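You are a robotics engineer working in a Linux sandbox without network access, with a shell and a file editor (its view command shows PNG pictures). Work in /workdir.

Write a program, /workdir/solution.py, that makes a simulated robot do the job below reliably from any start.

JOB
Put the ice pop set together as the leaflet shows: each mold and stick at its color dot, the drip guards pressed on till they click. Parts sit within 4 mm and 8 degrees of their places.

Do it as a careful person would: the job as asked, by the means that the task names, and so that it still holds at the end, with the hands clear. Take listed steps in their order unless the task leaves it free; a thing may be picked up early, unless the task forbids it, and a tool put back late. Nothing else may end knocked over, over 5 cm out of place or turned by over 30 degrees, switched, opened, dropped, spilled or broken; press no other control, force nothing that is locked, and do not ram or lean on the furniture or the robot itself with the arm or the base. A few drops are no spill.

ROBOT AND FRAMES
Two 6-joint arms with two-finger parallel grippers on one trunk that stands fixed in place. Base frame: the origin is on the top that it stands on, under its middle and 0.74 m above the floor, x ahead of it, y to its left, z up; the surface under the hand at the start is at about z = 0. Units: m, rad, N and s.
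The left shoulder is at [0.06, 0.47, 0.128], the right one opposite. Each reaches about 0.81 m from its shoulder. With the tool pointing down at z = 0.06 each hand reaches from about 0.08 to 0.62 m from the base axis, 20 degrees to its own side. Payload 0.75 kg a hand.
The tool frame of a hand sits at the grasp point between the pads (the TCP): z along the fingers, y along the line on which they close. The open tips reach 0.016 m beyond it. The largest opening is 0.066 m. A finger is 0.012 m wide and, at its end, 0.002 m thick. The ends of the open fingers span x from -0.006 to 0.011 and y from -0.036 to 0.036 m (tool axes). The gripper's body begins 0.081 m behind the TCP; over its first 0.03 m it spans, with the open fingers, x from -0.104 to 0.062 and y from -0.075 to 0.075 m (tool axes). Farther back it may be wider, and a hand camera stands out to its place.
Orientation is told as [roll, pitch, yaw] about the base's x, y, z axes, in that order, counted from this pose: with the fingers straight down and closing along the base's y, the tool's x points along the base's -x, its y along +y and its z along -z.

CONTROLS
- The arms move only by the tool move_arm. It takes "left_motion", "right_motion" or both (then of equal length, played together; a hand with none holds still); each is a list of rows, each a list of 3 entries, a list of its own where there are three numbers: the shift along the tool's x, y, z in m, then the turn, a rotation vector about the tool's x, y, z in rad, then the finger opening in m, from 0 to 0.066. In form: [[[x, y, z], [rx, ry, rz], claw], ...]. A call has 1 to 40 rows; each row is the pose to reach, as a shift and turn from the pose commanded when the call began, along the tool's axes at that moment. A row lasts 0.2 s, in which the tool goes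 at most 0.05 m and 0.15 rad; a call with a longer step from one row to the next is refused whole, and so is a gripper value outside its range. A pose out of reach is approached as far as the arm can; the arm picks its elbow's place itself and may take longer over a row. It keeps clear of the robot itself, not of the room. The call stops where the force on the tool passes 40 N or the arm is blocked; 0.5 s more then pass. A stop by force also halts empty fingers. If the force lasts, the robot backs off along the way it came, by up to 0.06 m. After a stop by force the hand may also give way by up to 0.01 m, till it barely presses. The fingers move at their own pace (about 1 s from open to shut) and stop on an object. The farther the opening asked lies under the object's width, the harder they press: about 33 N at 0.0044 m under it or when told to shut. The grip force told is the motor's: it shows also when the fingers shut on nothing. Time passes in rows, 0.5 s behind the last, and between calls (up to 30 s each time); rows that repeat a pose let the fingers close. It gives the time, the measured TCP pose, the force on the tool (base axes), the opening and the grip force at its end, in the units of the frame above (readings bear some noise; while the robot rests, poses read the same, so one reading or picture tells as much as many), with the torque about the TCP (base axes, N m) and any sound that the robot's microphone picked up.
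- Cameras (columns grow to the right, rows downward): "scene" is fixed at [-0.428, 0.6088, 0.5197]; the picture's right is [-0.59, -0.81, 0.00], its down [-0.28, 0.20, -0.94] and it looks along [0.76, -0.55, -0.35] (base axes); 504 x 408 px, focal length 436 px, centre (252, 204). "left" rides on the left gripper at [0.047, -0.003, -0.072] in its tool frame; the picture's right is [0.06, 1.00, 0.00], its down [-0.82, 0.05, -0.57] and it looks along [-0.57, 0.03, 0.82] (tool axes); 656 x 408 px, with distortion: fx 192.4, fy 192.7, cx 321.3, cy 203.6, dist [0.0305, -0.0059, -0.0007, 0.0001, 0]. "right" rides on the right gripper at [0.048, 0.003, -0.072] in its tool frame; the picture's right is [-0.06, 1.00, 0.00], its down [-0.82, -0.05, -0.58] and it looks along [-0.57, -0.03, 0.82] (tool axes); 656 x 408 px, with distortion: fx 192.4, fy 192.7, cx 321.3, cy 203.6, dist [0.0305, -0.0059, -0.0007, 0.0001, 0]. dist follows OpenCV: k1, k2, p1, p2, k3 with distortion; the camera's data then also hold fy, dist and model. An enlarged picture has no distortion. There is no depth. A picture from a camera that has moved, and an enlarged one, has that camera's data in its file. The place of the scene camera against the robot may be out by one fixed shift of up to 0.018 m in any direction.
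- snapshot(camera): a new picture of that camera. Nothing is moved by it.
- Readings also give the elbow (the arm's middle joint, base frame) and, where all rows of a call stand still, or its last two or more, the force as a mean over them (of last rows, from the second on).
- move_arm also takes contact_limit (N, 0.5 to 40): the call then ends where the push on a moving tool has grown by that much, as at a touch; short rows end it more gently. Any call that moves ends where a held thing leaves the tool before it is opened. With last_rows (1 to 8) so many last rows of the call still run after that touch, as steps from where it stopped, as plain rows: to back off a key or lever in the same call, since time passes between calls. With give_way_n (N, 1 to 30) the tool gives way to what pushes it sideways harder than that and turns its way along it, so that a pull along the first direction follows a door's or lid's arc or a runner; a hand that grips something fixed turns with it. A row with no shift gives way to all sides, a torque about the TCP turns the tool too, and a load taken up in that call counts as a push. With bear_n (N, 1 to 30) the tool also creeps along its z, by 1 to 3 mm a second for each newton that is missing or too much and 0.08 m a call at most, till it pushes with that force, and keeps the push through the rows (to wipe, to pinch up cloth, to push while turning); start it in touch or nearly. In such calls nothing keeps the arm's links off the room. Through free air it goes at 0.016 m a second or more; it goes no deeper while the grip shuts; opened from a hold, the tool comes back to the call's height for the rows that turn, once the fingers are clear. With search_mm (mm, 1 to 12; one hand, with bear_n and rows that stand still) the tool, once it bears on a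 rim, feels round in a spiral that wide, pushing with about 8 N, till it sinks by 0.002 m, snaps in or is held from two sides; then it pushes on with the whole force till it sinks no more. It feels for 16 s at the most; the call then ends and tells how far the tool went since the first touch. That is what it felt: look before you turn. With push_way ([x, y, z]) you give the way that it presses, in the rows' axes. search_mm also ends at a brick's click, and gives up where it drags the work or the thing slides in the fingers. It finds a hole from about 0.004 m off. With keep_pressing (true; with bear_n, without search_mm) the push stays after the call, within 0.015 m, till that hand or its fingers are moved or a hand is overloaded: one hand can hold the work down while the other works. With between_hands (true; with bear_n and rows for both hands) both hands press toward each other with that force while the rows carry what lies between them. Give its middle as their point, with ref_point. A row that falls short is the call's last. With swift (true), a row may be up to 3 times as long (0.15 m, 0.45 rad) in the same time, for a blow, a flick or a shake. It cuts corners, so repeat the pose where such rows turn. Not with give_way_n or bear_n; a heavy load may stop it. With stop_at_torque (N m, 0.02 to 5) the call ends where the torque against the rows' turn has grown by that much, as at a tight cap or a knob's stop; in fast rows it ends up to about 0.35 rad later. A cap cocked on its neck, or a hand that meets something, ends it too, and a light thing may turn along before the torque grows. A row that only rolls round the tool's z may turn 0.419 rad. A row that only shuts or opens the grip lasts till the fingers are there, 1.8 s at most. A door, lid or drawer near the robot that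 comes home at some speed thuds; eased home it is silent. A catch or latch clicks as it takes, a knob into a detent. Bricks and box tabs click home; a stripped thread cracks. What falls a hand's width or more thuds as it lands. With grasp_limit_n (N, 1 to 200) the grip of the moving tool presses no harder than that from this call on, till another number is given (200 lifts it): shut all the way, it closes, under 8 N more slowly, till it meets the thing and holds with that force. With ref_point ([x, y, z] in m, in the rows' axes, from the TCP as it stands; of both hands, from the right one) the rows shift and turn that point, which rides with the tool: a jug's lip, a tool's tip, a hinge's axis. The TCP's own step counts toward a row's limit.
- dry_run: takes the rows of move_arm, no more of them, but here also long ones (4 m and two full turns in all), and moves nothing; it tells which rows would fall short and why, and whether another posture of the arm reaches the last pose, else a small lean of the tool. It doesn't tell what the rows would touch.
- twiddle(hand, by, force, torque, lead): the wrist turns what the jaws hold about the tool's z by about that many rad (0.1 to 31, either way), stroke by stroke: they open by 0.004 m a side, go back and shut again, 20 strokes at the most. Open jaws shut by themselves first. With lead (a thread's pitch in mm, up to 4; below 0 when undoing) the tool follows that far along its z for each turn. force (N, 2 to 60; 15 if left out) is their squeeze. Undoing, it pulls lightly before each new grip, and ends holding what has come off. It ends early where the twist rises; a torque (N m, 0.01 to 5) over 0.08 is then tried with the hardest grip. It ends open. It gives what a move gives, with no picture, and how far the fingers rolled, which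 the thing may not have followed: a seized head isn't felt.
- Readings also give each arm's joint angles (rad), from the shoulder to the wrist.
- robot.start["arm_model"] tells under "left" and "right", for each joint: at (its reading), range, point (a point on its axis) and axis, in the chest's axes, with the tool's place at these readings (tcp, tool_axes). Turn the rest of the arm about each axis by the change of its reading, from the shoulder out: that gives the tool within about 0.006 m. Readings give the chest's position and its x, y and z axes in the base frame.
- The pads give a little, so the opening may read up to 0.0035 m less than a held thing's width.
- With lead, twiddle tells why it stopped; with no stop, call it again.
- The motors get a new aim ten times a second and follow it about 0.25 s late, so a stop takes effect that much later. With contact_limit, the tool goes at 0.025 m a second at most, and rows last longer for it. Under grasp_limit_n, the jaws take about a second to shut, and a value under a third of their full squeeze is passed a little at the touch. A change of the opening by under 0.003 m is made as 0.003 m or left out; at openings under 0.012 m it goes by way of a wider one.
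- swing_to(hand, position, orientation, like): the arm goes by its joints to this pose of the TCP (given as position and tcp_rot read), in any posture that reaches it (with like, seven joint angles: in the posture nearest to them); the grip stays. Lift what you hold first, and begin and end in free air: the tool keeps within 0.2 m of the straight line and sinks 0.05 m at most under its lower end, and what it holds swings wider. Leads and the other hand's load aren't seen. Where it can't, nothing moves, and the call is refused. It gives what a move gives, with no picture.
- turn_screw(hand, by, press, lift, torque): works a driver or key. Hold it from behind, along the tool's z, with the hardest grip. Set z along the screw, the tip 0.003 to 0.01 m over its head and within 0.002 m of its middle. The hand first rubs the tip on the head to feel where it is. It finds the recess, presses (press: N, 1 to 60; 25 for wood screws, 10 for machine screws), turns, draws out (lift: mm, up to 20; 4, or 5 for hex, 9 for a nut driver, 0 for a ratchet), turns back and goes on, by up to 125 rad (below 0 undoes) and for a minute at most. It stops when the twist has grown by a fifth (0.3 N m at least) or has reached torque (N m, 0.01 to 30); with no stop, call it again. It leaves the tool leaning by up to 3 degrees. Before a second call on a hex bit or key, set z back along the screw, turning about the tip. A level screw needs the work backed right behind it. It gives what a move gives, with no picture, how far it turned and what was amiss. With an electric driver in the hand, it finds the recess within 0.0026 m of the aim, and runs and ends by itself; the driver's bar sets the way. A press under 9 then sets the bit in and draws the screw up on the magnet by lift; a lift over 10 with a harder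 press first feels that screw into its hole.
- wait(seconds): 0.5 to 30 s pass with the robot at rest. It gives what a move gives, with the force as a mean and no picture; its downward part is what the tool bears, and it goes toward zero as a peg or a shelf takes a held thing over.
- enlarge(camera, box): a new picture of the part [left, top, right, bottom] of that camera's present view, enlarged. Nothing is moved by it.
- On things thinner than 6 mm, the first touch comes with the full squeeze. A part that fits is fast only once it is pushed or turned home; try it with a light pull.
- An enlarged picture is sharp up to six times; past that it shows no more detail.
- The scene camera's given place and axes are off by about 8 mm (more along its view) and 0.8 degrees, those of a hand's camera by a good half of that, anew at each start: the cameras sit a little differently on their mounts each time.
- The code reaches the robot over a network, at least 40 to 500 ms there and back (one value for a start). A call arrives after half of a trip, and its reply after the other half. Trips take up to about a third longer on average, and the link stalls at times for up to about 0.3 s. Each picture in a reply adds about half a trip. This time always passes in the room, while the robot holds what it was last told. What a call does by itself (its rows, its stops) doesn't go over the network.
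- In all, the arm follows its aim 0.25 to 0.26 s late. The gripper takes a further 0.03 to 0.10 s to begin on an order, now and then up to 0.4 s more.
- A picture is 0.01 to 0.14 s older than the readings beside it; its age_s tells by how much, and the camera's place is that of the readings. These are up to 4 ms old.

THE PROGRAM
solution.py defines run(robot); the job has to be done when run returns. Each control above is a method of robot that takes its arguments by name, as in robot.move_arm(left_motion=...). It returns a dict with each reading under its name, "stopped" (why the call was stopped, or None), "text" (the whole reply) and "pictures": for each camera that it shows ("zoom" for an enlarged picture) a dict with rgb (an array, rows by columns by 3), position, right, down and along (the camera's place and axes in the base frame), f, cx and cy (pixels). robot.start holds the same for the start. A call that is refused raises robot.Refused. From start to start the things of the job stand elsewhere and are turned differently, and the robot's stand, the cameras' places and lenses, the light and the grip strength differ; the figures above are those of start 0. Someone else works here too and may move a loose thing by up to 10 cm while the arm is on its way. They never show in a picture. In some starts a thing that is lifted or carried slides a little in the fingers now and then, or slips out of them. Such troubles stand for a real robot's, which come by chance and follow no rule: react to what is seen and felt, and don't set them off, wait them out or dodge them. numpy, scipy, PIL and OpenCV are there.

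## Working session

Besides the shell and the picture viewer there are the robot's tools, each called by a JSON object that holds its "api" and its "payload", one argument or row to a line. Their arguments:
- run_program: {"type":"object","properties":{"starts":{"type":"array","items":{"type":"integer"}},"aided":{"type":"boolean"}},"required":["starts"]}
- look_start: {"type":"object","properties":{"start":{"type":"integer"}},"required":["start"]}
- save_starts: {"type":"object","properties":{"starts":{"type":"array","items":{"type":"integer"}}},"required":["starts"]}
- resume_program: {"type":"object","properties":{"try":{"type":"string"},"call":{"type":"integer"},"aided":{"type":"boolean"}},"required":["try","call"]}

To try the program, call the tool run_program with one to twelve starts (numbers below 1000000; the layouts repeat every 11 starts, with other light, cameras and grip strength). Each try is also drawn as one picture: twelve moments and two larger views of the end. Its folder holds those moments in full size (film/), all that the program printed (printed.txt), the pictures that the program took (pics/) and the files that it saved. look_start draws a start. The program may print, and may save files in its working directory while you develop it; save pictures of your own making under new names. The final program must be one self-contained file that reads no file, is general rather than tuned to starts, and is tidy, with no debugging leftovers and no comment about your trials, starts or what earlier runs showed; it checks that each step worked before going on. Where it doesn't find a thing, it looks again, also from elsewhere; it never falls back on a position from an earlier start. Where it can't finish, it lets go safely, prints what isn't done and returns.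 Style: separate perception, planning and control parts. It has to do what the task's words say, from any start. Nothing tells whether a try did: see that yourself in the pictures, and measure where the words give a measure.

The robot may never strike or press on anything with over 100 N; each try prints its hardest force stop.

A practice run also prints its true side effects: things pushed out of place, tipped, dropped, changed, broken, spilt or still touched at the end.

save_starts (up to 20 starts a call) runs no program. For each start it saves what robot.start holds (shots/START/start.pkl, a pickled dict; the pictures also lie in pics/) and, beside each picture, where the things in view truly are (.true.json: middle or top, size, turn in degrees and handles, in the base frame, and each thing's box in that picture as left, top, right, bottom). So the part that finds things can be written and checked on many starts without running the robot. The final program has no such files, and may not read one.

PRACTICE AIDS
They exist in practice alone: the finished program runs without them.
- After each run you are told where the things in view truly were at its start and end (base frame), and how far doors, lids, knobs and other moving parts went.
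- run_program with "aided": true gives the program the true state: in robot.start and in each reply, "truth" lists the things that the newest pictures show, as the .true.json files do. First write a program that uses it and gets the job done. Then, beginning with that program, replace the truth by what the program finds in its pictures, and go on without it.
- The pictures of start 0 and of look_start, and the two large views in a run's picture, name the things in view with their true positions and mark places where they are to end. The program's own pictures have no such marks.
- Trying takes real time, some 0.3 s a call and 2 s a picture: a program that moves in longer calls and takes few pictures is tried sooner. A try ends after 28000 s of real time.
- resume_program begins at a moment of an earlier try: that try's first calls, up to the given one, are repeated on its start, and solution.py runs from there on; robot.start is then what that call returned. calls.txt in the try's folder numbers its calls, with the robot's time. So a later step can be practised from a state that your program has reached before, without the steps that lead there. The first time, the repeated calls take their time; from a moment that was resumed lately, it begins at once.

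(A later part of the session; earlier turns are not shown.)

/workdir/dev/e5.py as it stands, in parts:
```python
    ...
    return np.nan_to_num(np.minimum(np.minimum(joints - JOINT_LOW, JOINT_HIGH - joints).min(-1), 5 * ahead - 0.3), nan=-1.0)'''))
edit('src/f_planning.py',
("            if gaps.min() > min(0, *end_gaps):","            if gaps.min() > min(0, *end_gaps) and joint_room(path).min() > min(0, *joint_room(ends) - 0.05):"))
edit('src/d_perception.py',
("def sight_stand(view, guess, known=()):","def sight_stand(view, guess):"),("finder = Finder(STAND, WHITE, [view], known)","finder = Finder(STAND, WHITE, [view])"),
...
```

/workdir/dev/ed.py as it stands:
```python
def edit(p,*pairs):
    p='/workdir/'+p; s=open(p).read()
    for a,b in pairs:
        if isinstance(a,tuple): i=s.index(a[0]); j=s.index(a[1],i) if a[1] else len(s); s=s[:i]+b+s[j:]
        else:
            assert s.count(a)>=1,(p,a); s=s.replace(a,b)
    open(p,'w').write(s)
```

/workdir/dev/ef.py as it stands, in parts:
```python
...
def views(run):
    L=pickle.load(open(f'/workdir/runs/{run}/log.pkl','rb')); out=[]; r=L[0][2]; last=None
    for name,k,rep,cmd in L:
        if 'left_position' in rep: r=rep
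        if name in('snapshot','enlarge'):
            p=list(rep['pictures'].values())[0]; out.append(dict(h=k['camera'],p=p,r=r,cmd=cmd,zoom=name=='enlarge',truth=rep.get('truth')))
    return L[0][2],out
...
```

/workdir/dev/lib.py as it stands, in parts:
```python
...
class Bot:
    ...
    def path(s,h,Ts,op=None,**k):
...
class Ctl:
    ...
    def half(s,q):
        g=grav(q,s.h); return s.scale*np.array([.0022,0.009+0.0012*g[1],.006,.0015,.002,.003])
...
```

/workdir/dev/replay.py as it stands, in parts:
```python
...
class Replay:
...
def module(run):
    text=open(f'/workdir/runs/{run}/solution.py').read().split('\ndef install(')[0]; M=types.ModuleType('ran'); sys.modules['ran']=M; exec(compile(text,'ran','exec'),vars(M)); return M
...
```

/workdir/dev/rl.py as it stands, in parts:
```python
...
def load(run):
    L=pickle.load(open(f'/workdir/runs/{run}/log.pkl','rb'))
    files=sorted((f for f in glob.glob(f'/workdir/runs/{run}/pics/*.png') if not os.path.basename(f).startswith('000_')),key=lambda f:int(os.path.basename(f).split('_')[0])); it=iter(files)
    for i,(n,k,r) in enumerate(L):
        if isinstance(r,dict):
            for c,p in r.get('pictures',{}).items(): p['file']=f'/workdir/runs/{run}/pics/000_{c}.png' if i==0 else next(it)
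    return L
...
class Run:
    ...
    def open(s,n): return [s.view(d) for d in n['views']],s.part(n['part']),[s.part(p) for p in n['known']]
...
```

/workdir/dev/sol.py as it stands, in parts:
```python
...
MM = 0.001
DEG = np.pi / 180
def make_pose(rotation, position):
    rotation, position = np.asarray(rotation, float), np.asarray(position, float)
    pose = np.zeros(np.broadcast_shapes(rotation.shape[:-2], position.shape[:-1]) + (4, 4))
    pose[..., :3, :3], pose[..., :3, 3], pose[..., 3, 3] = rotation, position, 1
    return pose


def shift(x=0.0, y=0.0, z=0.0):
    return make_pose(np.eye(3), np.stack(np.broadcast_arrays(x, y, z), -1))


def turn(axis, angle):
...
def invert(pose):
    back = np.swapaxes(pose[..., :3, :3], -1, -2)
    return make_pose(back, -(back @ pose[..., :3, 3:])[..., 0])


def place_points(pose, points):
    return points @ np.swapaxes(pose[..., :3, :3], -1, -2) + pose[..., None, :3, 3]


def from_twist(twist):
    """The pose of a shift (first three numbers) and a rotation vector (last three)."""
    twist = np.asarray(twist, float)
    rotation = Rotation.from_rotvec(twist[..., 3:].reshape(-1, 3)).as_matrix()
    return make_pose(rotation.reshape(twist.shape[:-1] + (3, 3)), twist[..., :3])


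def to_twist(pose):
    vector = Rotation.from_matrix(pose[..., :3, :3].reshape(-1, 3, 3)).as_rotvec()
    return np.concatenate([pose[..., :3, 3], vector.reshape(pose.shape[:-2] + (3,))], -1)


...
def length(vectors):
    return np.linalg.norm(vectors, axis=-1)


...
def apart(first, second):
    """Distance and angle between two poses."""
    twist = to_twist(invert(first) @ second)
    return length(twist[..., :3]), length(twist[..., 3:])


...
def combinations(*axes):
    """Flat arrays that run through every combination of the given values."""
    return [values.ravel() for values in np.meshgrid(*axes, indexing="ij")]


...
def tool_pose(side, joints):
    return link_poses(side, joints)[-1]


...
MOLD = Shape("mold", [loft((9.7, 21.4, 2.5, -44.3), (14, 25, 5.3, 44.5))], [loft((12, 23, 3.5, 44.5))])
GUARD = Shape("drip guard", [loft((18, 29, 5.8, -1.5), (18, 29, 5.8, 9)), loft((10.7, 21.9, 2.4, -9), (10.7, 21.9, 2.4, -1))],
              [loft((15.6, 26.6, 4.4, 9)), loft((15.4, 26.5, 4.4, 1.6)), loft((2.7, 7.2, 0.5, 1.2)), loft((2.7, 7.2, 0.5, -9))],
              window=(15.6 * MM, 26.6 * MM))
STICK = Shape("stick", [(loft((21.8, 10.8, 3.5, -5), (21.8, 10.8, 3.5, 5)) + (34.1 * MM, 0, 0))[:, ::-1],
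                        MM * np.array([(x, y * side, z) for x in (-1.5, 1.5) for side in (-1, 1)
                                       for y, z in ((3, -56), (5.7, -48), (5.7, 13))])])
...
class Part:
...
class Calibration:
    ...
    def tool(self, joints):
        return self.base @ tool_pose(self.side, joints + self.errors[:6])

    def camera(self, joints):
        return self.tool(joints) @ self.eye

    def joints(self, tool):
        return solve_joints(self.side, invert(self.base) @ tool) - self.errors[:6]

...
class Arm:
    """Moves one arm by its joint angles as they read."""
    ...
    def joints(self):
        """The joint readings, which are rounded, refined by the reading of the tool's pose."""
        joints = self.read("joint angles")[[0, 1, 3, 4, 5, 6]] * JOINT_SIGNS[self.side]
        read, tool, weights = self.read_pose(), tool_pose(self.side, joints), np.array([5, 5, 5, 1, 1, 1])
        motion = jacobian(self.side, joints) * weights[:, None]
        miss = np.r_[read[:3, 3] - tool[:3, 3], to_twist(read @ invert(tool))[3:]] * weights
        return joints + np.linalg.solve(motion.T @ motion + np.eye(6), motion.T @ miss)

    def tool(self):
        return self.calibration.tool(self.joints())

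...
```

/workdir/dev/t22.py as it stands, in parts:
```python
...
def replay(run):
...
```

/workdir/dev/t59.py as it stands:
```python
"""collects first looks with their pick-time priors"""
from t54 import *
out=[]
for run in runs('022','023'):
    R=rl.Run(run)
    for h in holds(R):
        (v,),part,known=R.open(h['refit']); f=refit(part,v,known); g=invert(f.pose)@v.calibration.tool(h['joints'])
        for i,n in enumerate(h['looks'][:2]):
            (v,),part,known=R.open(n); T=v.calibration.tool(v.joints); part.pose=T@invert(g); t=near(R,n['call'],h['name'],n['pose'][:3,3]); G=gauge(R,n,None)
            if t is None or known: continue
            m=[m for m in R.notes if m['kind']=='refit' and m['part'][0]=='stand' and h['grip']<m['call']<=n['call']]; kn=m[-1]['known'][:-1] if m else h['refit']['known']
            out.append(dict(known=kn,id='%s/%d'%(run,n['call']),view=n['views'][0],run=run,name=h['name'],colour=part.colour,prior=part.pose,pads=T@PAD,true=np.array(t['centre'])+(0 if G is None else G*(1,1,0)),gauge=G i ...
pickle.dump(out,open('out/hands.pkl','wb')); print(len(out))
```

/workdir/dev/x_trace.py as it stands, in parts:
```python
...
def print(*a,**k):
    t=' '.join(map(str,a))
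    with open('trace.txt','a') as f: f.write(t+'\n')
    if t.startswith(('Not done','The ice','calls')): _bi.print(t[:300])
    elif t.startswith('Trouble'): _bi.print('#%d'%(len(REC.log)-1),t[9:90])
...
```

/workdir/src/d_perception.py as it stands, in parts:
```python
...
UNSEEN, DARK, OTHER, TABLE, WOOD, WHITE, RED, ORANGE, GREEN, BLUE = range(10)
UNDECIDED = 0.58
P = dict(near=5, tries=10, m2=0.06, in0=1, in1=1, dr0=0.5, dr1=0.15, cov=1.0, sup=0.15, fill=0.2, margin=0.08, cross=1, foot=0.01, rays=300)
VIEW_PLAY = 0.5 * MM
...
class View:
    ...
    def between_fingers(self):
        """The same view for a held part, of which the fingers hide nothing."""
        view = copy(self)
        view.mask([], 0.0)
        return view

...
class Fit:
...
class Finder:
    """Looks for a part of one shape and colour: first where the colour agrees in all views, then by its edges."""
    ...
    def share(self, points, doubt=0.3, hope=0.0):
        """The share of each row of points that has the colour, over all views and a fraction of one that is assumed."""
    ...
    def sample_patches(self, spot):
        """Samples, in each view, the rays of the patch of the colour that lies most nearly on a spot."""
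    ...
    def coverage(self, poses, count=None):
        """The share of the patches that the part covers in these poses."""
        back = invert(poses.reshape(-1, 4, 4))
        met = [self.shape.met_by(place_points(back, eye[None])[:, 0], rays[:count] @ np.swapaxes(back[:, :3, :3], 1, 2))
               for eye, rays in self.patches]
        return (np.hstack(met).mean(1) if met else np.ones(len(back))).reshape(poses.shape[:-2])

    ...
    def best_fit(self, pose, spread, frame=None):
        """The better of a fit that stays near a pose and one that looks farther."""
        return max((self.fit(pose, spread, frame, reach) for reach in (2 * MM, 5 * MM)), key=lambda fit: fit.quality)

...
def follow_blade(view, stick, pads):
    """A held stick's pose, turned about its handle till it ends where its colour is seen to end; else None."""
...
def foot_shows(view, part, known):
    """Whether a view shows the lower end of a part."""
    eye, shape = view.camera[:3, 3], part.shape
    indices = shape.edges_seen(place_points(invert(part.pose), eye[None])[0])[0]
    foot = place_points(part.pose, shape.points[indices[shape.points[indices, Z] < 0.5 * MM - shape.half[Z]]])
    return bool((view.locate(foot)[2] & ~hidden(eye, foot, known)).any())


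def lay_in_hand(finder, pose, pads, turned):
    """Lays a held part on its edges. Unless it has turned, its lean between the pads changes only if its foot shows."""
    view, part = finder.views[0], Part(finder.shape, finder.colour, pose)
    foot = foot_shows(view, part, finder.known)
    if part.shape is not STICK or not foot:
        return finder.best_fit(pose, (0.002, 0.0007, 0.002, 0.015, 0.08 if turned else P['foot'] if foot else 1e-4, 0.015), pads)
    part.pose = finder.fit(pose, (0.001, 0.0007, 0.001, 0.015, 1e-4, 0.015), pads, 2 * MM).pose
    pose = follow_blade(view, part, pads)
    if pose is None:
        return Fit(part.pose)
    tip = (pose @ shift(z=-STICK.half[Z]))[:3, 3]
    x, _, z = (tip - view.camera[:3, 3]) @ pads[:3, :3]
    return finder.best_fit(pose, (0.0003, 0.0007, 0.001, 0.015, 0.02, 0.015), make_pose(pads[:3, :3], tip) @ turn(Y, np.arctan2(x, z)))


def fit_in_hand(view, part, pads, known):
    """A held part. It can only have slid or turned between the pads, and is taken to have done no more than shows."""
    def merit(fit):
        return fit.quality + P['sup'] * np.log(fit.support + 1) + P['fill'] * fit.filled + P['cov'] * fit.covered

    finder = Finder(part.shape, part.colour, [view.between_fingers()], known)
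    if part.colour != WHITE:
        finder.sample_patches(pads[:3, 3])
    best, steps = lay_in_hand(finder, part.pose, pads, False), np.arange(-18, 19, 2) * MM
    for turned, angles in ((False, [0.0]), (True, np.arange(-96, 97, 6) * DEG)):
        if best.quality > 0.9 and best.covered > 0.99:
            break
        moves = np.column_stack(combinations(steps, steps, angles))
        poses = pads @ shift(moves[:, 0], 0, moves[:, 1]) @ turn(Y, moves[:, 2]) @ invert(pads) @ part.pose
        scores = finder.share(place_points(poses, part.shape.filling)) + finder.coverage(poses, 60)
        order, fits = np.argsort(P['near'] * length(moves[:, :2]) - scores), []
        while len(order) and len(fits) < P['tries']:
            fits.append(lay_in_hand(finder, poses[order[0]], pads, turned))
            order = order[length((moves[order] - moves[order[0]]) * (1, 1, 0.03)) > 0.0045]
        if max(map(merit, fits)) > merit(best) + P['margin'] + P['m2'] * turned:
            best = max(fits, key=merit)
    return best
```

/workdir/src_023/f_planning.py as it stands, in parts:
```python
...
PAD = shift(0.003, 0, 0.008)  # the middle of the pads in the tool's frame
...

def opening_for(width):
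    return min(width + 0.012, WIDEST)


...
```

View /workdir/pics/a.png

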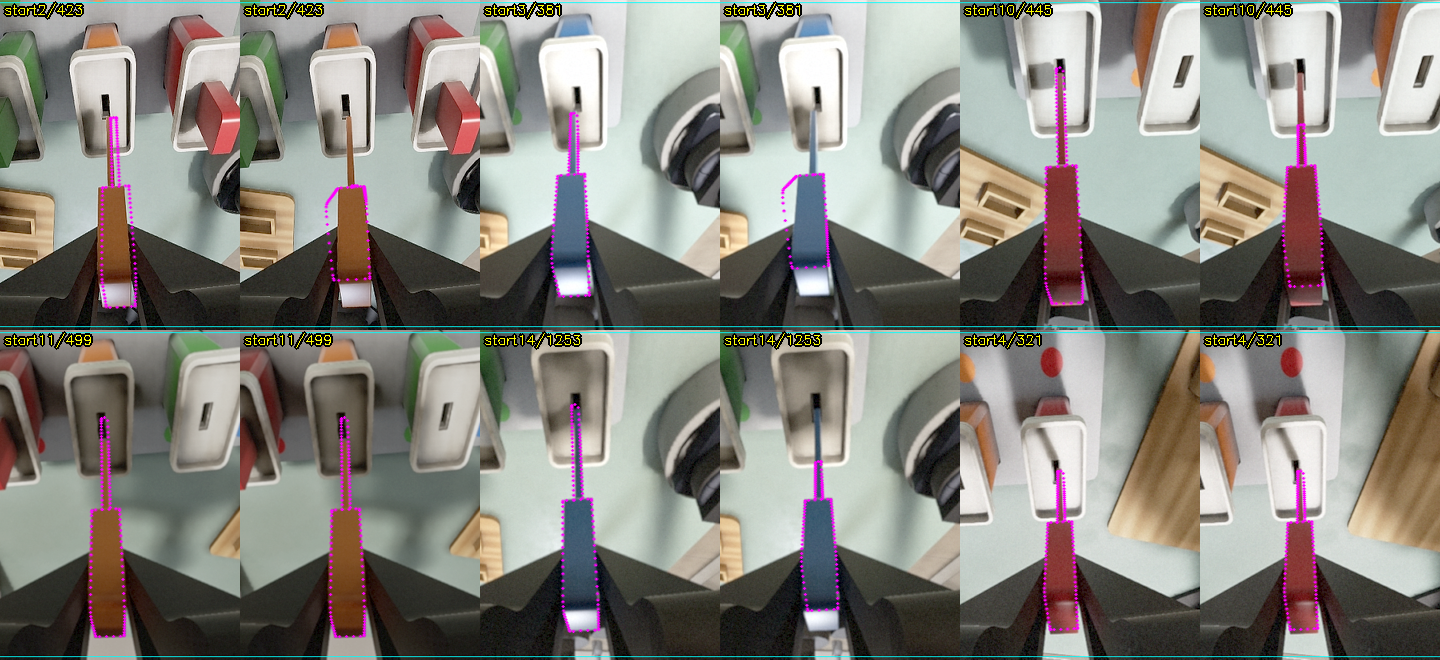

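```bash
cd /workdir/dev; export OMP_NUM_THREADS=1 OPENBLAS_NUM_THREADS=1; cat > e6.py <<'E'
from ed import edit
edit('src/d_perception.py',
(('def lay_in_hand(',None),'''def lay_in_hand(finder, pose, pads, turned):
    """Lays a held part on its edges. Unless it has turned, its lean between the pads changes only if its foot shows."""
    view, part = finder.views[0], Part(finder.shape, finder.colour, pose)
    foot = foot_shows(view, part, finder.known)
    lean = 0.08 if turned or part.shape is GUARD else 0.01 if foot and part.shape is MOLD else 1e-4
    fit = finder.best_fit(pose, (P['xz'], P['y'], P['xz'], 0.015, lean, 0.015), pads)
    if part.shape is not STICK or not foot:
        return fit
    for _ in range(P['it']):
        pose = follow_blade(view, replace(part, pose=fit.pose), pads)
        if pose is None:
            return Fit(fit.pose)
        tip = (pose @ shift(z=-STICK.half[Z]))[:3, 3]
        x, _, z = (tip - view.camera[:3, 3]) @ pads[:3, :3]
        along_ray = make_pose(pads[:3, :3], tip) @ turn(Y, np.arctan2(x, z))
        fit = finder.best_fit(pose, (0.0003, 0.0007, P['ray'], 0.015, 0.02, 0.015), along_ray)
    return fit


def fit_in_hand(view, part, pads, known):
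    """A held part. It can only have slid or turned between the pads, and is taken to have done no more than shows."""
    def merit(fit):
        return fit.quality + P['sup'] * np.log(fit.support + 1) + P['fill'] * fit.filled + P['cov'] * fit.covered

    finder = Finder(part.shape, part.colour, [view.between_fingers()], known)
    if part.colour != WHITE:
        finder.sample_patches(pads[:3, 3])
    best, steps = lay_in_hand(finder, part.pose, pads, False), np.arange(-18, 19, 2) * MM
    for turned in (False,) if part.shape is STICK else (False, True):
        if best.quality > 0.9 and best.covered > 0.99:
            break
        moves = np.column_stack(combinations(steps, steps, np.arange(-96, 97, 6) * DEG if turned else [0.0]))
        poses = pads @ shift(moves[:, 0], 0, moves[:, 1]) @ turn(Y, moves[:, 2]) @ invert(pads) @ part.pose
        scores = finder.share(place_points(poses, part.shape.filling)) + finder.coverage(poses, 60)
        order, fits = np.argsort(P['near'] * length(moves * (1, 1, 0.005)) - scores), []
        while len(order) and len(fits) < P['tries']:
            fits.append(lay_in_hand(finder, poses[order[0]], pads, turned))
            order = order[length((moves[order] - moves[order[0]]) * (1, 1, 0.03)) > 0.0045]
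        if max(map(merit, fits)) > merit(best) + P['margin'] + P['m2'] * turned:
            best = max(fits, key=merit)
    return best
'''),("P = dict(","P = dict(xz=0.002, y=0.0007, it=1, ray=0.001, "))
edit('src/f_planning.py',('def opening_for(','''def centred(grasp, planned):
    """A grasp as the closing fingers leave it: what it differs from the planned one stays only along the pads."""
    return planned @ PAD @ from_twist(to_twist(invert(planned @ PAD) @ grasp @ PAD) * (1, 0, 1, 0, 1, 0)) @ invert(PAD)


def opening_for('''))
edit('dev/t59.py',("g=invert(f.pose)@v.calibration.tool(h['joints'])","g=centred(invert(f.pose)@v.calibration.tool(h['joints']),invert(h['looks'][0]['part'][2])@h['looks'][0]['pads']@invert(PAD))"))
E
python e6.py; (cd ..; python build.py); python t59.py; (python t60.py stick 0 "it=2" "it=2,xz=0.001" "it=2,xz=0.001,dr0=1,dr1=1"  > out/a.txt & (python t60.py stick 14 "it=2,xz=0.001,y=0.001,cov=0.5,fill=0";python t60.py guard 0 "") > out/b.txt; wait); cat out/a.txt out/b.txt | cut -c1-170
```

```text
2174 lines
402
it=2                                     still bad 2/70 z -0.55+-0.74 q 0.88 0.68 | real 31/34 | slide 29/31 3/3 | turn 0/2 3/32 | 88s
it=2,xz=0.001                            still bad 3/70 z -0.61+-0.75 q 0.88 0.69 | real 32/34 | slide 28/30 2/3 | turn 0/2 2/32 | 86s
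it=2,xz=0.001,dr0=1,dr1=1                still bad 5/70 z -0.57+-0.77 q 0.91 0.77 | real 30/34 | slide 26/30 1/2 | turn 0/2 1/31 | 75s
it=2,xz=0.001,y=0.001,cov=0.5,fill=0     still bad 0/70 z -0.63+-0.72 q 0.88 0.71 | real 32/34 | slide 26/33 2/3 | turn 0/2 2/32 | 92s
    slide 022_start0/510 b0 M [-0.  5.  0.] e [ 3.5  0.9 -6.8] q0.85 (0.85) c0.99
    slide 022_start1/423 b1 M [ 5. -1.  0.] e [-0.9 -1.8 -0.6] q0.93 (0.88) c0.96
    slide 022_start3/326 b0 M [-3.  5.  0.] e [-0.8  3.7  0.6] q0.74 (0.75) c0.98
    slide 022_start3/381 b0 M [ 6. -8.  0.] e [ 0.8 -3.9  6.4] q0.71 (0.71) c1.00
    slide 022_start5/384 b0 M [-1. -8.  0.] e [-1.  -3.3  0.1] q0.87 (0.87) c0.99
    slide 023_start10/495 b0 M [1. 7. 0.] e [-1.9  2.6 -6.4] q0.86 (0.90) c0.94
    slide 023_start11/499 b0 M [-4.  9.  0.] e [ 2.1 -0.4 -5.2] q0.88 (0.90) c0.96
    turn 023_start11/505 b0 M [ 0.  0. 15.] e [-1.9 -0.4 -0.5] q0.91 (0.88) c0.99
    slide 023_start14/1226 b0 M [-0. -3.  0.] e [-0.3  1.1 -6. ] q0.78 (0.71) c0.95
    real 023_start14/1270 z3.6 t13.0 q0.78
    real 023_start14/1277 z3.3 t-1.4 q0.79
    turn 023_start16/426 b0 M [ 0.  0. 70.] e [ -3.2 -92.9  61.5] q0.59 (0.90) c0.99
                                         still bad 0/107 z -0.63+-0.41 q 0.91 0.74 | real 7/7 | slide 53/54 0/0 | turn 45/53 0/0 | 74s
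```

```bash
cd /workdir/dev; export OMP_NUM_THREADS=1 OPENBLAS_NUM_THREADS=1; cat > t62.py <<'E'
"""replays a run, recording each follow: goals, headings and the result"""
import sys,pickle,io,contextlib,numpy as np,replay,traceback
run=sys.argv[1]; M=replay.module(run); R=replay.Replay(run,int(sys.argv[2])); rec=[]
old=M.Arm.follow; olds=M.Arm.send
def send(s,aims): s._aims=aims; return olds(s,aims)
def follow(s,path,step=.035,free=True,onward=False):
    q0=s.joints(); h0=s.heading.copy(); i0=R.i; who=[f.name for f in traceback.extract_stack()[-4:-1]]; old(s,path,step,free,onward)
    rec.append(dict(side=s.side,call=R.i,q0=q0,goal=np.array(path[-1]),q1=s.joints(),h0=h0,h1=s.heading.copy(),aims=s._aims,step=step,free=free,onward=onward,who=who,open=s.opening))
M.Arm.follow=follow; M.Arm.send=send
try:
    with contextlib.redirect_stdout(io.StringIO()): M.run(R)
except replay.End: pass
pickle.dump(rec,open('out/follow_%s.pkl'%run,'wb')); print(run,R.i,len(rec))
E
(timeout 560 python t62.py 023_start15 620 & timeout 560 python t62.py 023_start8 620; wait)
```

```text
023_start8 622 396
023_start15 576 362
```

```bash
cd /workdir/dev; export OMP_NUM_THREADS=1 OPENBLAS_NUM_THREADS=1; cat > t63.py <<'E'
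import pickle,glob,numpy as np,sys
from sol import *
f=lambda v,p='%5.1f':' '.join(p%x for x in v)
for fn in sorted(glob.glob('out/follow_*')):
    rec=pickle.load(open(fn,'rb')); G={}
    for i,r in enumerate(rec):
        foot=shift(z=.08); e=1000*((tool_pose(r['side'],r['q1'])@foot)[:3,3]-(tool_pose(r['side'],r['goal'])@foot)[:3,3]); r['e']=e
        w=r['who'][-2] if r['who'][-1]=='glide' else r['who'][-1]
        if w in('line_up','lower'):
            k=0
            while rec[i-k-1]['who'][-2]==w: k+=1
            w+=str(k)
        r['w']=w; G.setdefault(w,[]).append(e)
    print(fn)
    for w,e in sorted(G.items()): e=np.array(e); l=length(e[:,:2]); print('  %-9s n%3d lateral med %.1f p90 %.1f max %.1f | z med %.1f p10 %.1f p90 %.1f'%(w,len(e),np.median(l),np.percentile(l,90),l.max(),np.median(e[:,2]),*np.percentile(e[:,2],[10,90])))
    if sys.argv[1] in fn:
        for r in rec:
            if int(sys.argv[2])<=r['call']<=int(sys.argv[3]): print(r['call'],'%-8s'%r['w'],'want',f(1000*(r['goal']-r['q0']),'%6.1f'),'h',f(r['h1'],'%2d'),'miss',f(1000*(r['q1']-r['goal']),'%4.1f'),'e',f(r['e'],'%4.1f'))
E
python t63.py start15 431 470
```

```text
out/follow_023_start15.pkl
  give_up_part n  3 lateral med 0.8 p90 1.5 max 1.7 | z med 0.3 p10 -0.1 p90 0.7
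  let_go    n  6 lateral med 0.8 p90 1.3 max 1.6 | z med -0.8 p10 -1.9 p90 0.6
  line_up0  n 25 lateral med 0.8 p90 1.4 max 2.0 | z med -0.4 p10 -1.7 p90 0.7
  line_up1  n 25 lateral med 0.7 p90 1.2 max 1.5 | z med -0.3 p10 -1.0 p90 0.9
  line_up2  n 25 lateral med 0.5 p90 1.1 max 1.6 | z med -0.0 p10 -2.2 p90 1.0
  line_up3  n 25 lateral med 0.6 p90 1.3 max 2.2 | z med -0.4 p10 -2.1 p90 0.9
  line_up4  n 19 lateral med 0.6 p90 1.2 max 1.7 | z med -0.6 p10 -1.1 p90 0.6
  line_up5  n 15 lateral med 0.8 p90 1.3 max 1.9 | z med -0.2 p10 -0.5 p90 0.6
  lower0    n 17 lateral med 0.5 p90 3.1 max 4.0 | z med 1.1 p10 -1.4 p90 5.4
  lower1    n  5 lateral med 0.6 p90 3.1 max 4.3 | z med 0.4 p10 -0.0 p90 5.9
  move      n151 lateral med 0.9 p90 1.6 max 2.6 | z med -0.1 p10 -1.1 p90 1.0
  pick      n 24 lateral med 0.6 p90 1.0 max 1.8 | z med -0.3 p10 -1.0 p90 0.7
  put       n 22 lateral med 1.0 p90 1.5 max 3.9 | z med 0.1 p10 -1.3 p90 2.2
431 line_up0 want  -35.0    5.6   83.9    5.1  -74.6  -54.9 h -1  1  1  1 -1 -1 miss  2.7  7.4 -7.2 -2.8  4.4  6.8 e  0.6  0.3 -2.0
432 line_up1 want   -2.7   -6.4   18.9    2.9  -16.5  -10.1 h -1 -1  1  1 -1 -1 miss  0.3  1.7 -0.3 -1.0  1.9  3.5 e -0.3  0.6 -0.8
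433 line_up2 want   -0.3   -0.8    8.8    1.1  -10.9   -6.0 h -1 -1  1  1 -1 -1 miss  0.4 -0.0 -4.3 -1.8  4.2  3.5 e -0.3 -0.1  1.2
434 line_up3 want   -0.4    0.7    9.8    1.9  -10.2   -5.2 h -1  1  1  1 -1 -1 miss -1.0 -1.2 10.0  1.7 -6.8 -1.8 e -0.3  0.7 -2.2
435 line_up4 want    1.0    1.6   -6.7   -1.7    3.3    0.9 h  1  1 -1 -1  1  1 miss -0.1  5.2 -6.7  1.7  4.3  3.0 e  0.5 -0.1 -0.6
436 line_up5 want    0.1   -4.8    9.4   -1.7   -7.3   -3.8 h  1 -1  1 -1 -1 -1 miss  0.2  0.3  4.8  0.4 -3.3 -6.7 e  0.0  0.6 -1.6
438 put      want   -0.1   -3.8  -35.8   -0.6   38.3   10.4 h  1 -1 -1 -1  1  1 miss  0.4 -3.5  8.1 -0.8 -9.5 -0.3 e  0.2 -0.7 -0.7
440 move     want   27.4    7.4  -98.6   24.2   85.1   50.8 h  0  0  0  0  0  0 miss -1.0  1.9  5.8  0.9 -6.5 -2.5 e -0.1 -0.4 -2.7
442 line_up0 want  -34.6   -2.0   83.1   -1.2  -67.9  -57.0 h -1  1  1 -1 -1 -1 miss  0.2 -3.1  6.0 -0.6 -4.7 -6.0 e -0.1  0.1 -0.2
443 line_up1 want   -0.2    4.0    5.6    0.8   -7.3    2.4 h -1  1  1  1 -1  1 miss -1.0  1.2 -0.3  2.4  0.4 -2.3 e  0.1  0.1 -0.3
444 line_up2 want    1.0   -0.3    8.7   -2.3   -9.3   -0.4 h  1  1  1 -1 -1 -1 miss  1.1  6.0 -8.1 -2.6  7.3  2.5 e -0.2  0.4 -1.0
445 line_up3 want   -1.1   -5.4   13.6    2.7  -13.2   -4.3 h -1 -1  1  1 -1 -1 miss  1.2  2.0 -8.6 -1.6  7.5  2.6 e  0.2 -0.0  1.4
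447 put      want   -0.0   -2.0  -21.8   -0.3   22.8    6.8 h -1 -1 -1  1  1  1 miss -0.1  1.8 -13.3  0.2  8.6  3.5 e  0.3 -1.1  3.0
449 move     want   15.8   -4.0  -71.8   46.9   68.4   43.1 h  0  0  0  0  0  0 miss -1.5 -2.8 -4.2 -0.1 -0.1 -0.7 e -0.4 -1.5  2.7
451 line_up0 want   -6.2  -12.2  102.3  -73.7  -87.7  -29.5 h -1 -1  1 -1 -1 -1 miss -0.5  0.5  3.7  3.6  0.5  0.4 e  0.4  1.3 -1.0
452 line_up1 want    0.5    0.3    8.2   -3.5  -12.7   -3.7 h  1 -1  1 -1 -1 -1 miss  0.2 -0.9  1.8 -3.1 -2.6 -2.5 e -0.6 -0.4 -0.3
453 line_up2 want   -0.2    1.6    6.8    3.3   -6.5    0.1 h  1  1  1  1 -1 -1 miss  1.1  3.4  3.8  0.2 -2.6  0.5 e  0.4  0.9 -2.9
454 line_up3 want   -1.0   -2.8    1.9   -0.1   -3.4   -2.1 h -1 -1  1  1 -1 -1 miss  0.2  2.0 -0.9 -0.8  1.7  1.7 e -0.2  0.4 -0.9
455 line_up4 want   -0.2   -1.6    4.2    0.9   -5.3   -2.7 h -1 -1  1  1 -1 -1 miss -0.3  0.6 -4.2 -0.0  5.3  2.5 e -0.2  0.2  1.0
457 put      want   -0.0   -2.2  -27.0   -0.4   28.2    7.6 h -1 -1 -1 -1  1  1 miss -0.0 -3.7 -13.0 -1.7  0.3 -0.1 e  0.6 -3.8  5.6
459 move     want   15.2   12.2  -80.0   53.2   79.7   38.1 h  0  0  0  0  0  0 miss  2.3  0.9  0.0 -0.4 -0.7  0.9 e  1.0  0.4 -0.5
461 line_up0 want  -30.4   -1.2   80.5  -28.9  -65.0  -42.0 h -1  1  1 -1 -1 -1 miss -0.8  5.0 -8.2  2.2  3.6 -2.0 e  0.4 -0.8 -0.1
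462 line_up1 want    0.8   -4.2   20.2   -2.1  -15.9   -1.6 h  1 -1  1 -1 -1 -1 miss -0.2  3.6 -6.6  0.2  4.4 -1.0 e  0.0 -0.3  0.1
463 line_up2 want    0.3   -2.9   15.4   -0.1  -13.5   -1.6 h  1 -1  1 -1 -1 -1 miss  0.3  1.1 -3.7  0.8  3.2  1.8 e  0.4  0.1  0.6
464 line_up3 want   -0.3   -0.5    9.3   -0.7   -9.2   -3.6 h  1 -1  1 -1 -1 -1 miss  0.2 -0.6  2.1  0.5 -0.7  1.0 e  0.1  0.4 -0.2
465 line_up4 want   -0.2    1.0    1.3   -0.4   -2.9   -2.0 h  1  1  1 -1 -1 -1 miss  0.5 -0.9  5.1  0.6 -4.5  2.2 e  0.4  0.3 -1.0
466 line_up5 want   -0.5    1.2   -2.3   -0.6    1.5   -3.0 h -1  1 -1 -1  1 -1 miss -1.8  3.9 -5.8 -1.5  0.1 -1.5 e -1.0 -1.7 -0.5
468 put      want   -0.1   -2.7  -34.0   -0.4   35.3   10.3 h -1 -1 -1 -1  1  1 miss -0.3 -3.3  3.8 -0.7 -4.5 -5.4 e -0.2 -0.6  0.5
470 move     want   27.3    6.8  -94.6   27.4   85.5   62.0 h  0  0  0  0  0  0 miss  0.2  0.2  0.9  0.7 -1.5 -1.6 e  0.3 -0.1 -0.3
out/follow_023_start8.pkl
  let_go    n 13 lateral med 1.3 p90 1.8 max 2.4 | z med 0.5 p10 -0.7 p90 1.2
  line_up0  n 31 lateral med 1.5 p90 2.3 max 3.5 | z med 0.0 p10 -1.5 p90 2.0
  line_up1  n 31 lateral med 0.9 p90 1.8 max 2.4 | z med 0.4 p10 -2.9 p90 1.5
  line_up2  n 31 lateral med 0.8 p90 1.4 max 2.2 | z med -0.7 p10 -2.4 p90 0.5
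  line_up3  n 31 lateral med 0.8 p90 1.7 max 2.9 | z med -0.4 p10 -1.6 p90 1.4
  line_up4  n 24 lateral med 1.0 p90 2.2 max 2.5 | z med -0.1 p10 -1.4 p90 2.0
  line_up5  n 19 lateral med 1.1 p90 1.7 max 2.0 | z med -0.3 p10 -1.4 p90 0.9
  lower0    n 23 lateral med 1.1 p90 2.5 max 3.4 | z med 1.0 p10 -0.1 p90 4.5
  lower1    n 10 lateral med 0.8 p90 6.0 max 6.3 | z med 1.0 p10 0.0 p90 8.2
  move      n101 lateral med 1.6 p90 2.7 max 4.3 | z med 0.0 p10 -2.7 p90 1.7
  pick      n 52 lateral med 1.2 p90 2.2 max 3.0 | z med -0.0 p10 -0.8 p90 0.6
  press     n 12 lateral med 0.9 p90 1.3 max 1.7 | z med 0.6 p10 -0.7 p90 1.3
  put       n 18 lateral med 1.0 p90 1.9 max 2.1 | z med 0.9 p10 -0.4 p90 3.2
```

```bash
cd /workdir/dev; export OMP_NUM_THREADS=1 OPENBLAS_NUM_THREADS=1; cat > t64.py <<'E'
import pickle,glob,numpy as np,sys
from sol import *
f=lambda v,p='%5.1f':' '.join(p%x for x in v)
rec=pickle.load(open('out/follow_023_start15.pkl','rb')); prev=None
for r in rec:
    a=r['aims']
    if 431<=r['call']<=466 and r['step']<.01:
        T=tool_pose(r['side'],np.vstack([prev,a])); d,an=apart(T[:-1],T[1:])
        print(r['call'],'daim',f(1000*(a[-1]-prev),'%6.1f'),'| dq',f(1000*(r['q1']-r['q0']),'%6.1f'),'| aim-q',f(1000*(a[-1]-r['q1'])),'| rows',f(d[:-2]*1000,'%.1f'))
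    prev=a[-1]
E
python t64.py | cut -c1-200
```

```text
431 daim  -36.3   26.7   95.7    4.2  -80.6  -55.1 | dq  -32.3   13.0   76.6    2.3  -70.2  -48.1 | aim-q  -4.0 -10.0   5.0   8.1  -4.4  -8.9 | rows 7.8 6.2 16.5 6.2 6.2 3.1 0.9
432 daim   -1.8  -43.3   16.0    1.4  -15.3   -4.8 | dq   -2.4   -4.8   18.6    1.9  -14.6   -6.6 | aim-q  -3.4 -48.6   2.5   7.6  -5.1  -7.0 | rows 19.4 0.9 0.3
433 daim   -0.1   -0.1    8.6    0.5   -9.9   -4.6 | dq    0.0   -0.9    4.5   -0.7   -6.7   -2.4 | aim-q  -3.6 -47.8   6.6   8.8  -8.4  -9.2 | rows 1.4 0.9 0.3
434 daim   -0.1   41.5    7.6    0.9   -7.9   -3.2 | dq   -1.4   -0.5   19.8    3.6  -17.0   -7.0 | aim-q  -2.3  -5.9  -5.6   6.0   0.7  -5.4 | rows 0.9 23.0 0.4
435 daim    5.4    1.0  -13.4   -3.8    4.8    4.6 | dq    0.9    6.7  -13.4    0.1    7.6    3.8 | aim-q   2.1 -11.6  -5.6   2.1  -2.1  -4.6 | rows 3.5 0.5 0.2
436 daim    0.1  -42.5   20.3   -0.8  -11.5   -6.6 | dq    0.3   -4.5   14.2   -1.3  -10.6  -10.5 | aim-q   1.9 -49.6   0.5   2.7  -3.0  -0.7 | rows 16.8 0.3 0.1
438 daim    0.1   -3.6  -48.8   -0.4   42.9    9.0 | dq    0.4   -7.3  -27.8   -1.4   28.7   10.2 | aim-q   1.6 -45.8 -20.5   3.6  11.1  -1.9 | rows 6.3 3.9 3.9 2.0 0.6
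442 daim  -37.1   19.3   93.1   -2.9  -73.8  -59.4 | dq  -34.3   -5.1   89.1   -1.8  -72.6  -63.0 | aim-q  -2.4  -4.5  -8.7   2.7   5.4   2.4 | rows 5.7 7.3 7.1 7.1 24.5 1.1
443 daim   -0.1    3.2    9.2    3.2   -9.9    2.5 | dq   -1.2    5.2    5.3    3.2   -6.9    0.2 | aim-q  -1.3  -6.6  -4.8   2.6   2.5   4.8 | rows 2.5 1.5 0.5
444 daim    5.3    0.3    8.7   -4.0   -9.2   -5.8 | dq    2.1    5.7    0.6   -4.9   -2.0    2.1 | aim-q   2.0 -12.0   3.3   3.5  -4.7  -3.1 | rows 2.6 1.0 0.3
445 daim   -5.4  -41.9    7.1    4.2   -7.6   -3.1 | dq    0.0   -3.3    5.0    1.1   -5.7   -1.7 | aim-q  -3.4 -50.5   5.4   6.6  -6.6  -4.5 | rows 21.1 0.4 0.1
447 daim    0.6   -0.9  -43.7   -1.2   34.5   12.6 | dq   -0.1   -0.1  -35.1   -0.1   31.4   10.3 | aim-q  -2.7 -51.3  -3.1   5.5  -3.5  -2.2 | rows 8.2 3.4 1.7 0.5
451 daim   -9.1  -32.9  108.5  -76.0  -90.6  -31.5 | dq   -6.7  -11.8  106.0  -70.1  -87.3  -29.1 | aim-q  -1.2 -48.1  -0.6  -1.5  -3.5  -4.2 | rows 7.0 6.4 6.4 6.4 6.4 3.2 1.0
452 daim    5.1    0.8    9.1   -2.5  -12.4   -3.2 | dq    0.7   -0.6   10.0   -6.6  -15.3   -6.2 | aim-q   3.1 -46.7  -1.4   2.6  -0.6  -1.2 | rows 1.9 2.7 0.4
453 daim   -0.1   41.9    7.8    4.7   -7.8   -1.1 | dq    0.8    5.0   10.6    3.5   -9.2    0.6 | aim-q   2.2  -9.9  -4.3   3.9   0.8  -2.9 | rows 23.0 1.1 0.3
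454 daim   -5.3  -41.6    3.9    0.0   -4.8   -1.8 | dq   -0.8   -0.8    1.0   -0.9   -1.7   -0.4 | aim-q  -2.3 -50.6  -1.3   4.7  -2.3  -4.3 | rows 20.6 0.5 0.1
455 daim   -0.1   -0.5    3.8    0.4   -4.4   -1.7 | dq   -0.5   -1.0   -0.0    0.9    0.1   -0.1 | aim-q  -1.9 -50.1   2.5   4.3  -6.7  -5.9 | rows 0.6 0.2 0.1
457 daim   -0.2   -1.8  -44.4   -3.4   37.6   13.4 | dq   -0.1   -5.9  -40.0   -2.1   28.5    7.5 | aim-q  -2.0 -46.0  -2.0   3.0   2.4   0.1 | rows 7.6 4.1 2.1 0.7
461 daim  -31.8   19.8   88.0  -31.1  -68.0  -43.4 | dq  -31.1    3.8   72.3  -26.8  -61.3  -44.0 | aim-q  -2.6 -12.3   9.4   0.0  -6.4  -2.4 | rows 6.4 6.3 6.3 6.3 26.7 3.2 0.9
462 daim    5.6  -42.4   14.4   -1.5  -14.3   -2.0 | dq    0.6   -0.6   13.5   -1.8  -11.5   -2.6 | aim-q   2.4 -54.1  10.3   0.4  -9.2  -1.8 | rows 20.2 3.1 0.5
463 daim    0.2   -1.0   11.5    0.0  -11.2   -2.1 | dq    0.6   -1.8   11.7    0.7  -10.2    0.2 | aim-q   2.0 -53.3  10.1  -0.3 -10.2  -4.1 | rows 1.3 1.3 0.4
464 daim   -0.1    0.3    7.5   -0.3   -7.4   -2.6 | dq   -0.1   -1.1   11.4   -0.2   -9.9   -2.6 | aim-q   2.0 -51.9   6.1  -0.4  -7.6  -4.1 | rows 1.1 1.0 0.3
465 daim   -0.1   41.5    2.2   -0.2   -3.1   -1.5 | dq    0.3    0.0    6.4    0.2   -7.3    0.1 | aim-q   1.6 -10.5   1.9  -0.8  -3.3  -5.7 | rows 22.2 0.4 0.1
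466 daim   -5.0    0.8  -14.4   -0.2    5.2   -1.8 | dq   -2.3    5.1   -8.1   -2.1    1.6   -4.5 | aim-q  -1.1 -14.8  -4.4   1.1   0.2  -3.0 | rows 4.2 2.7 0.1
```

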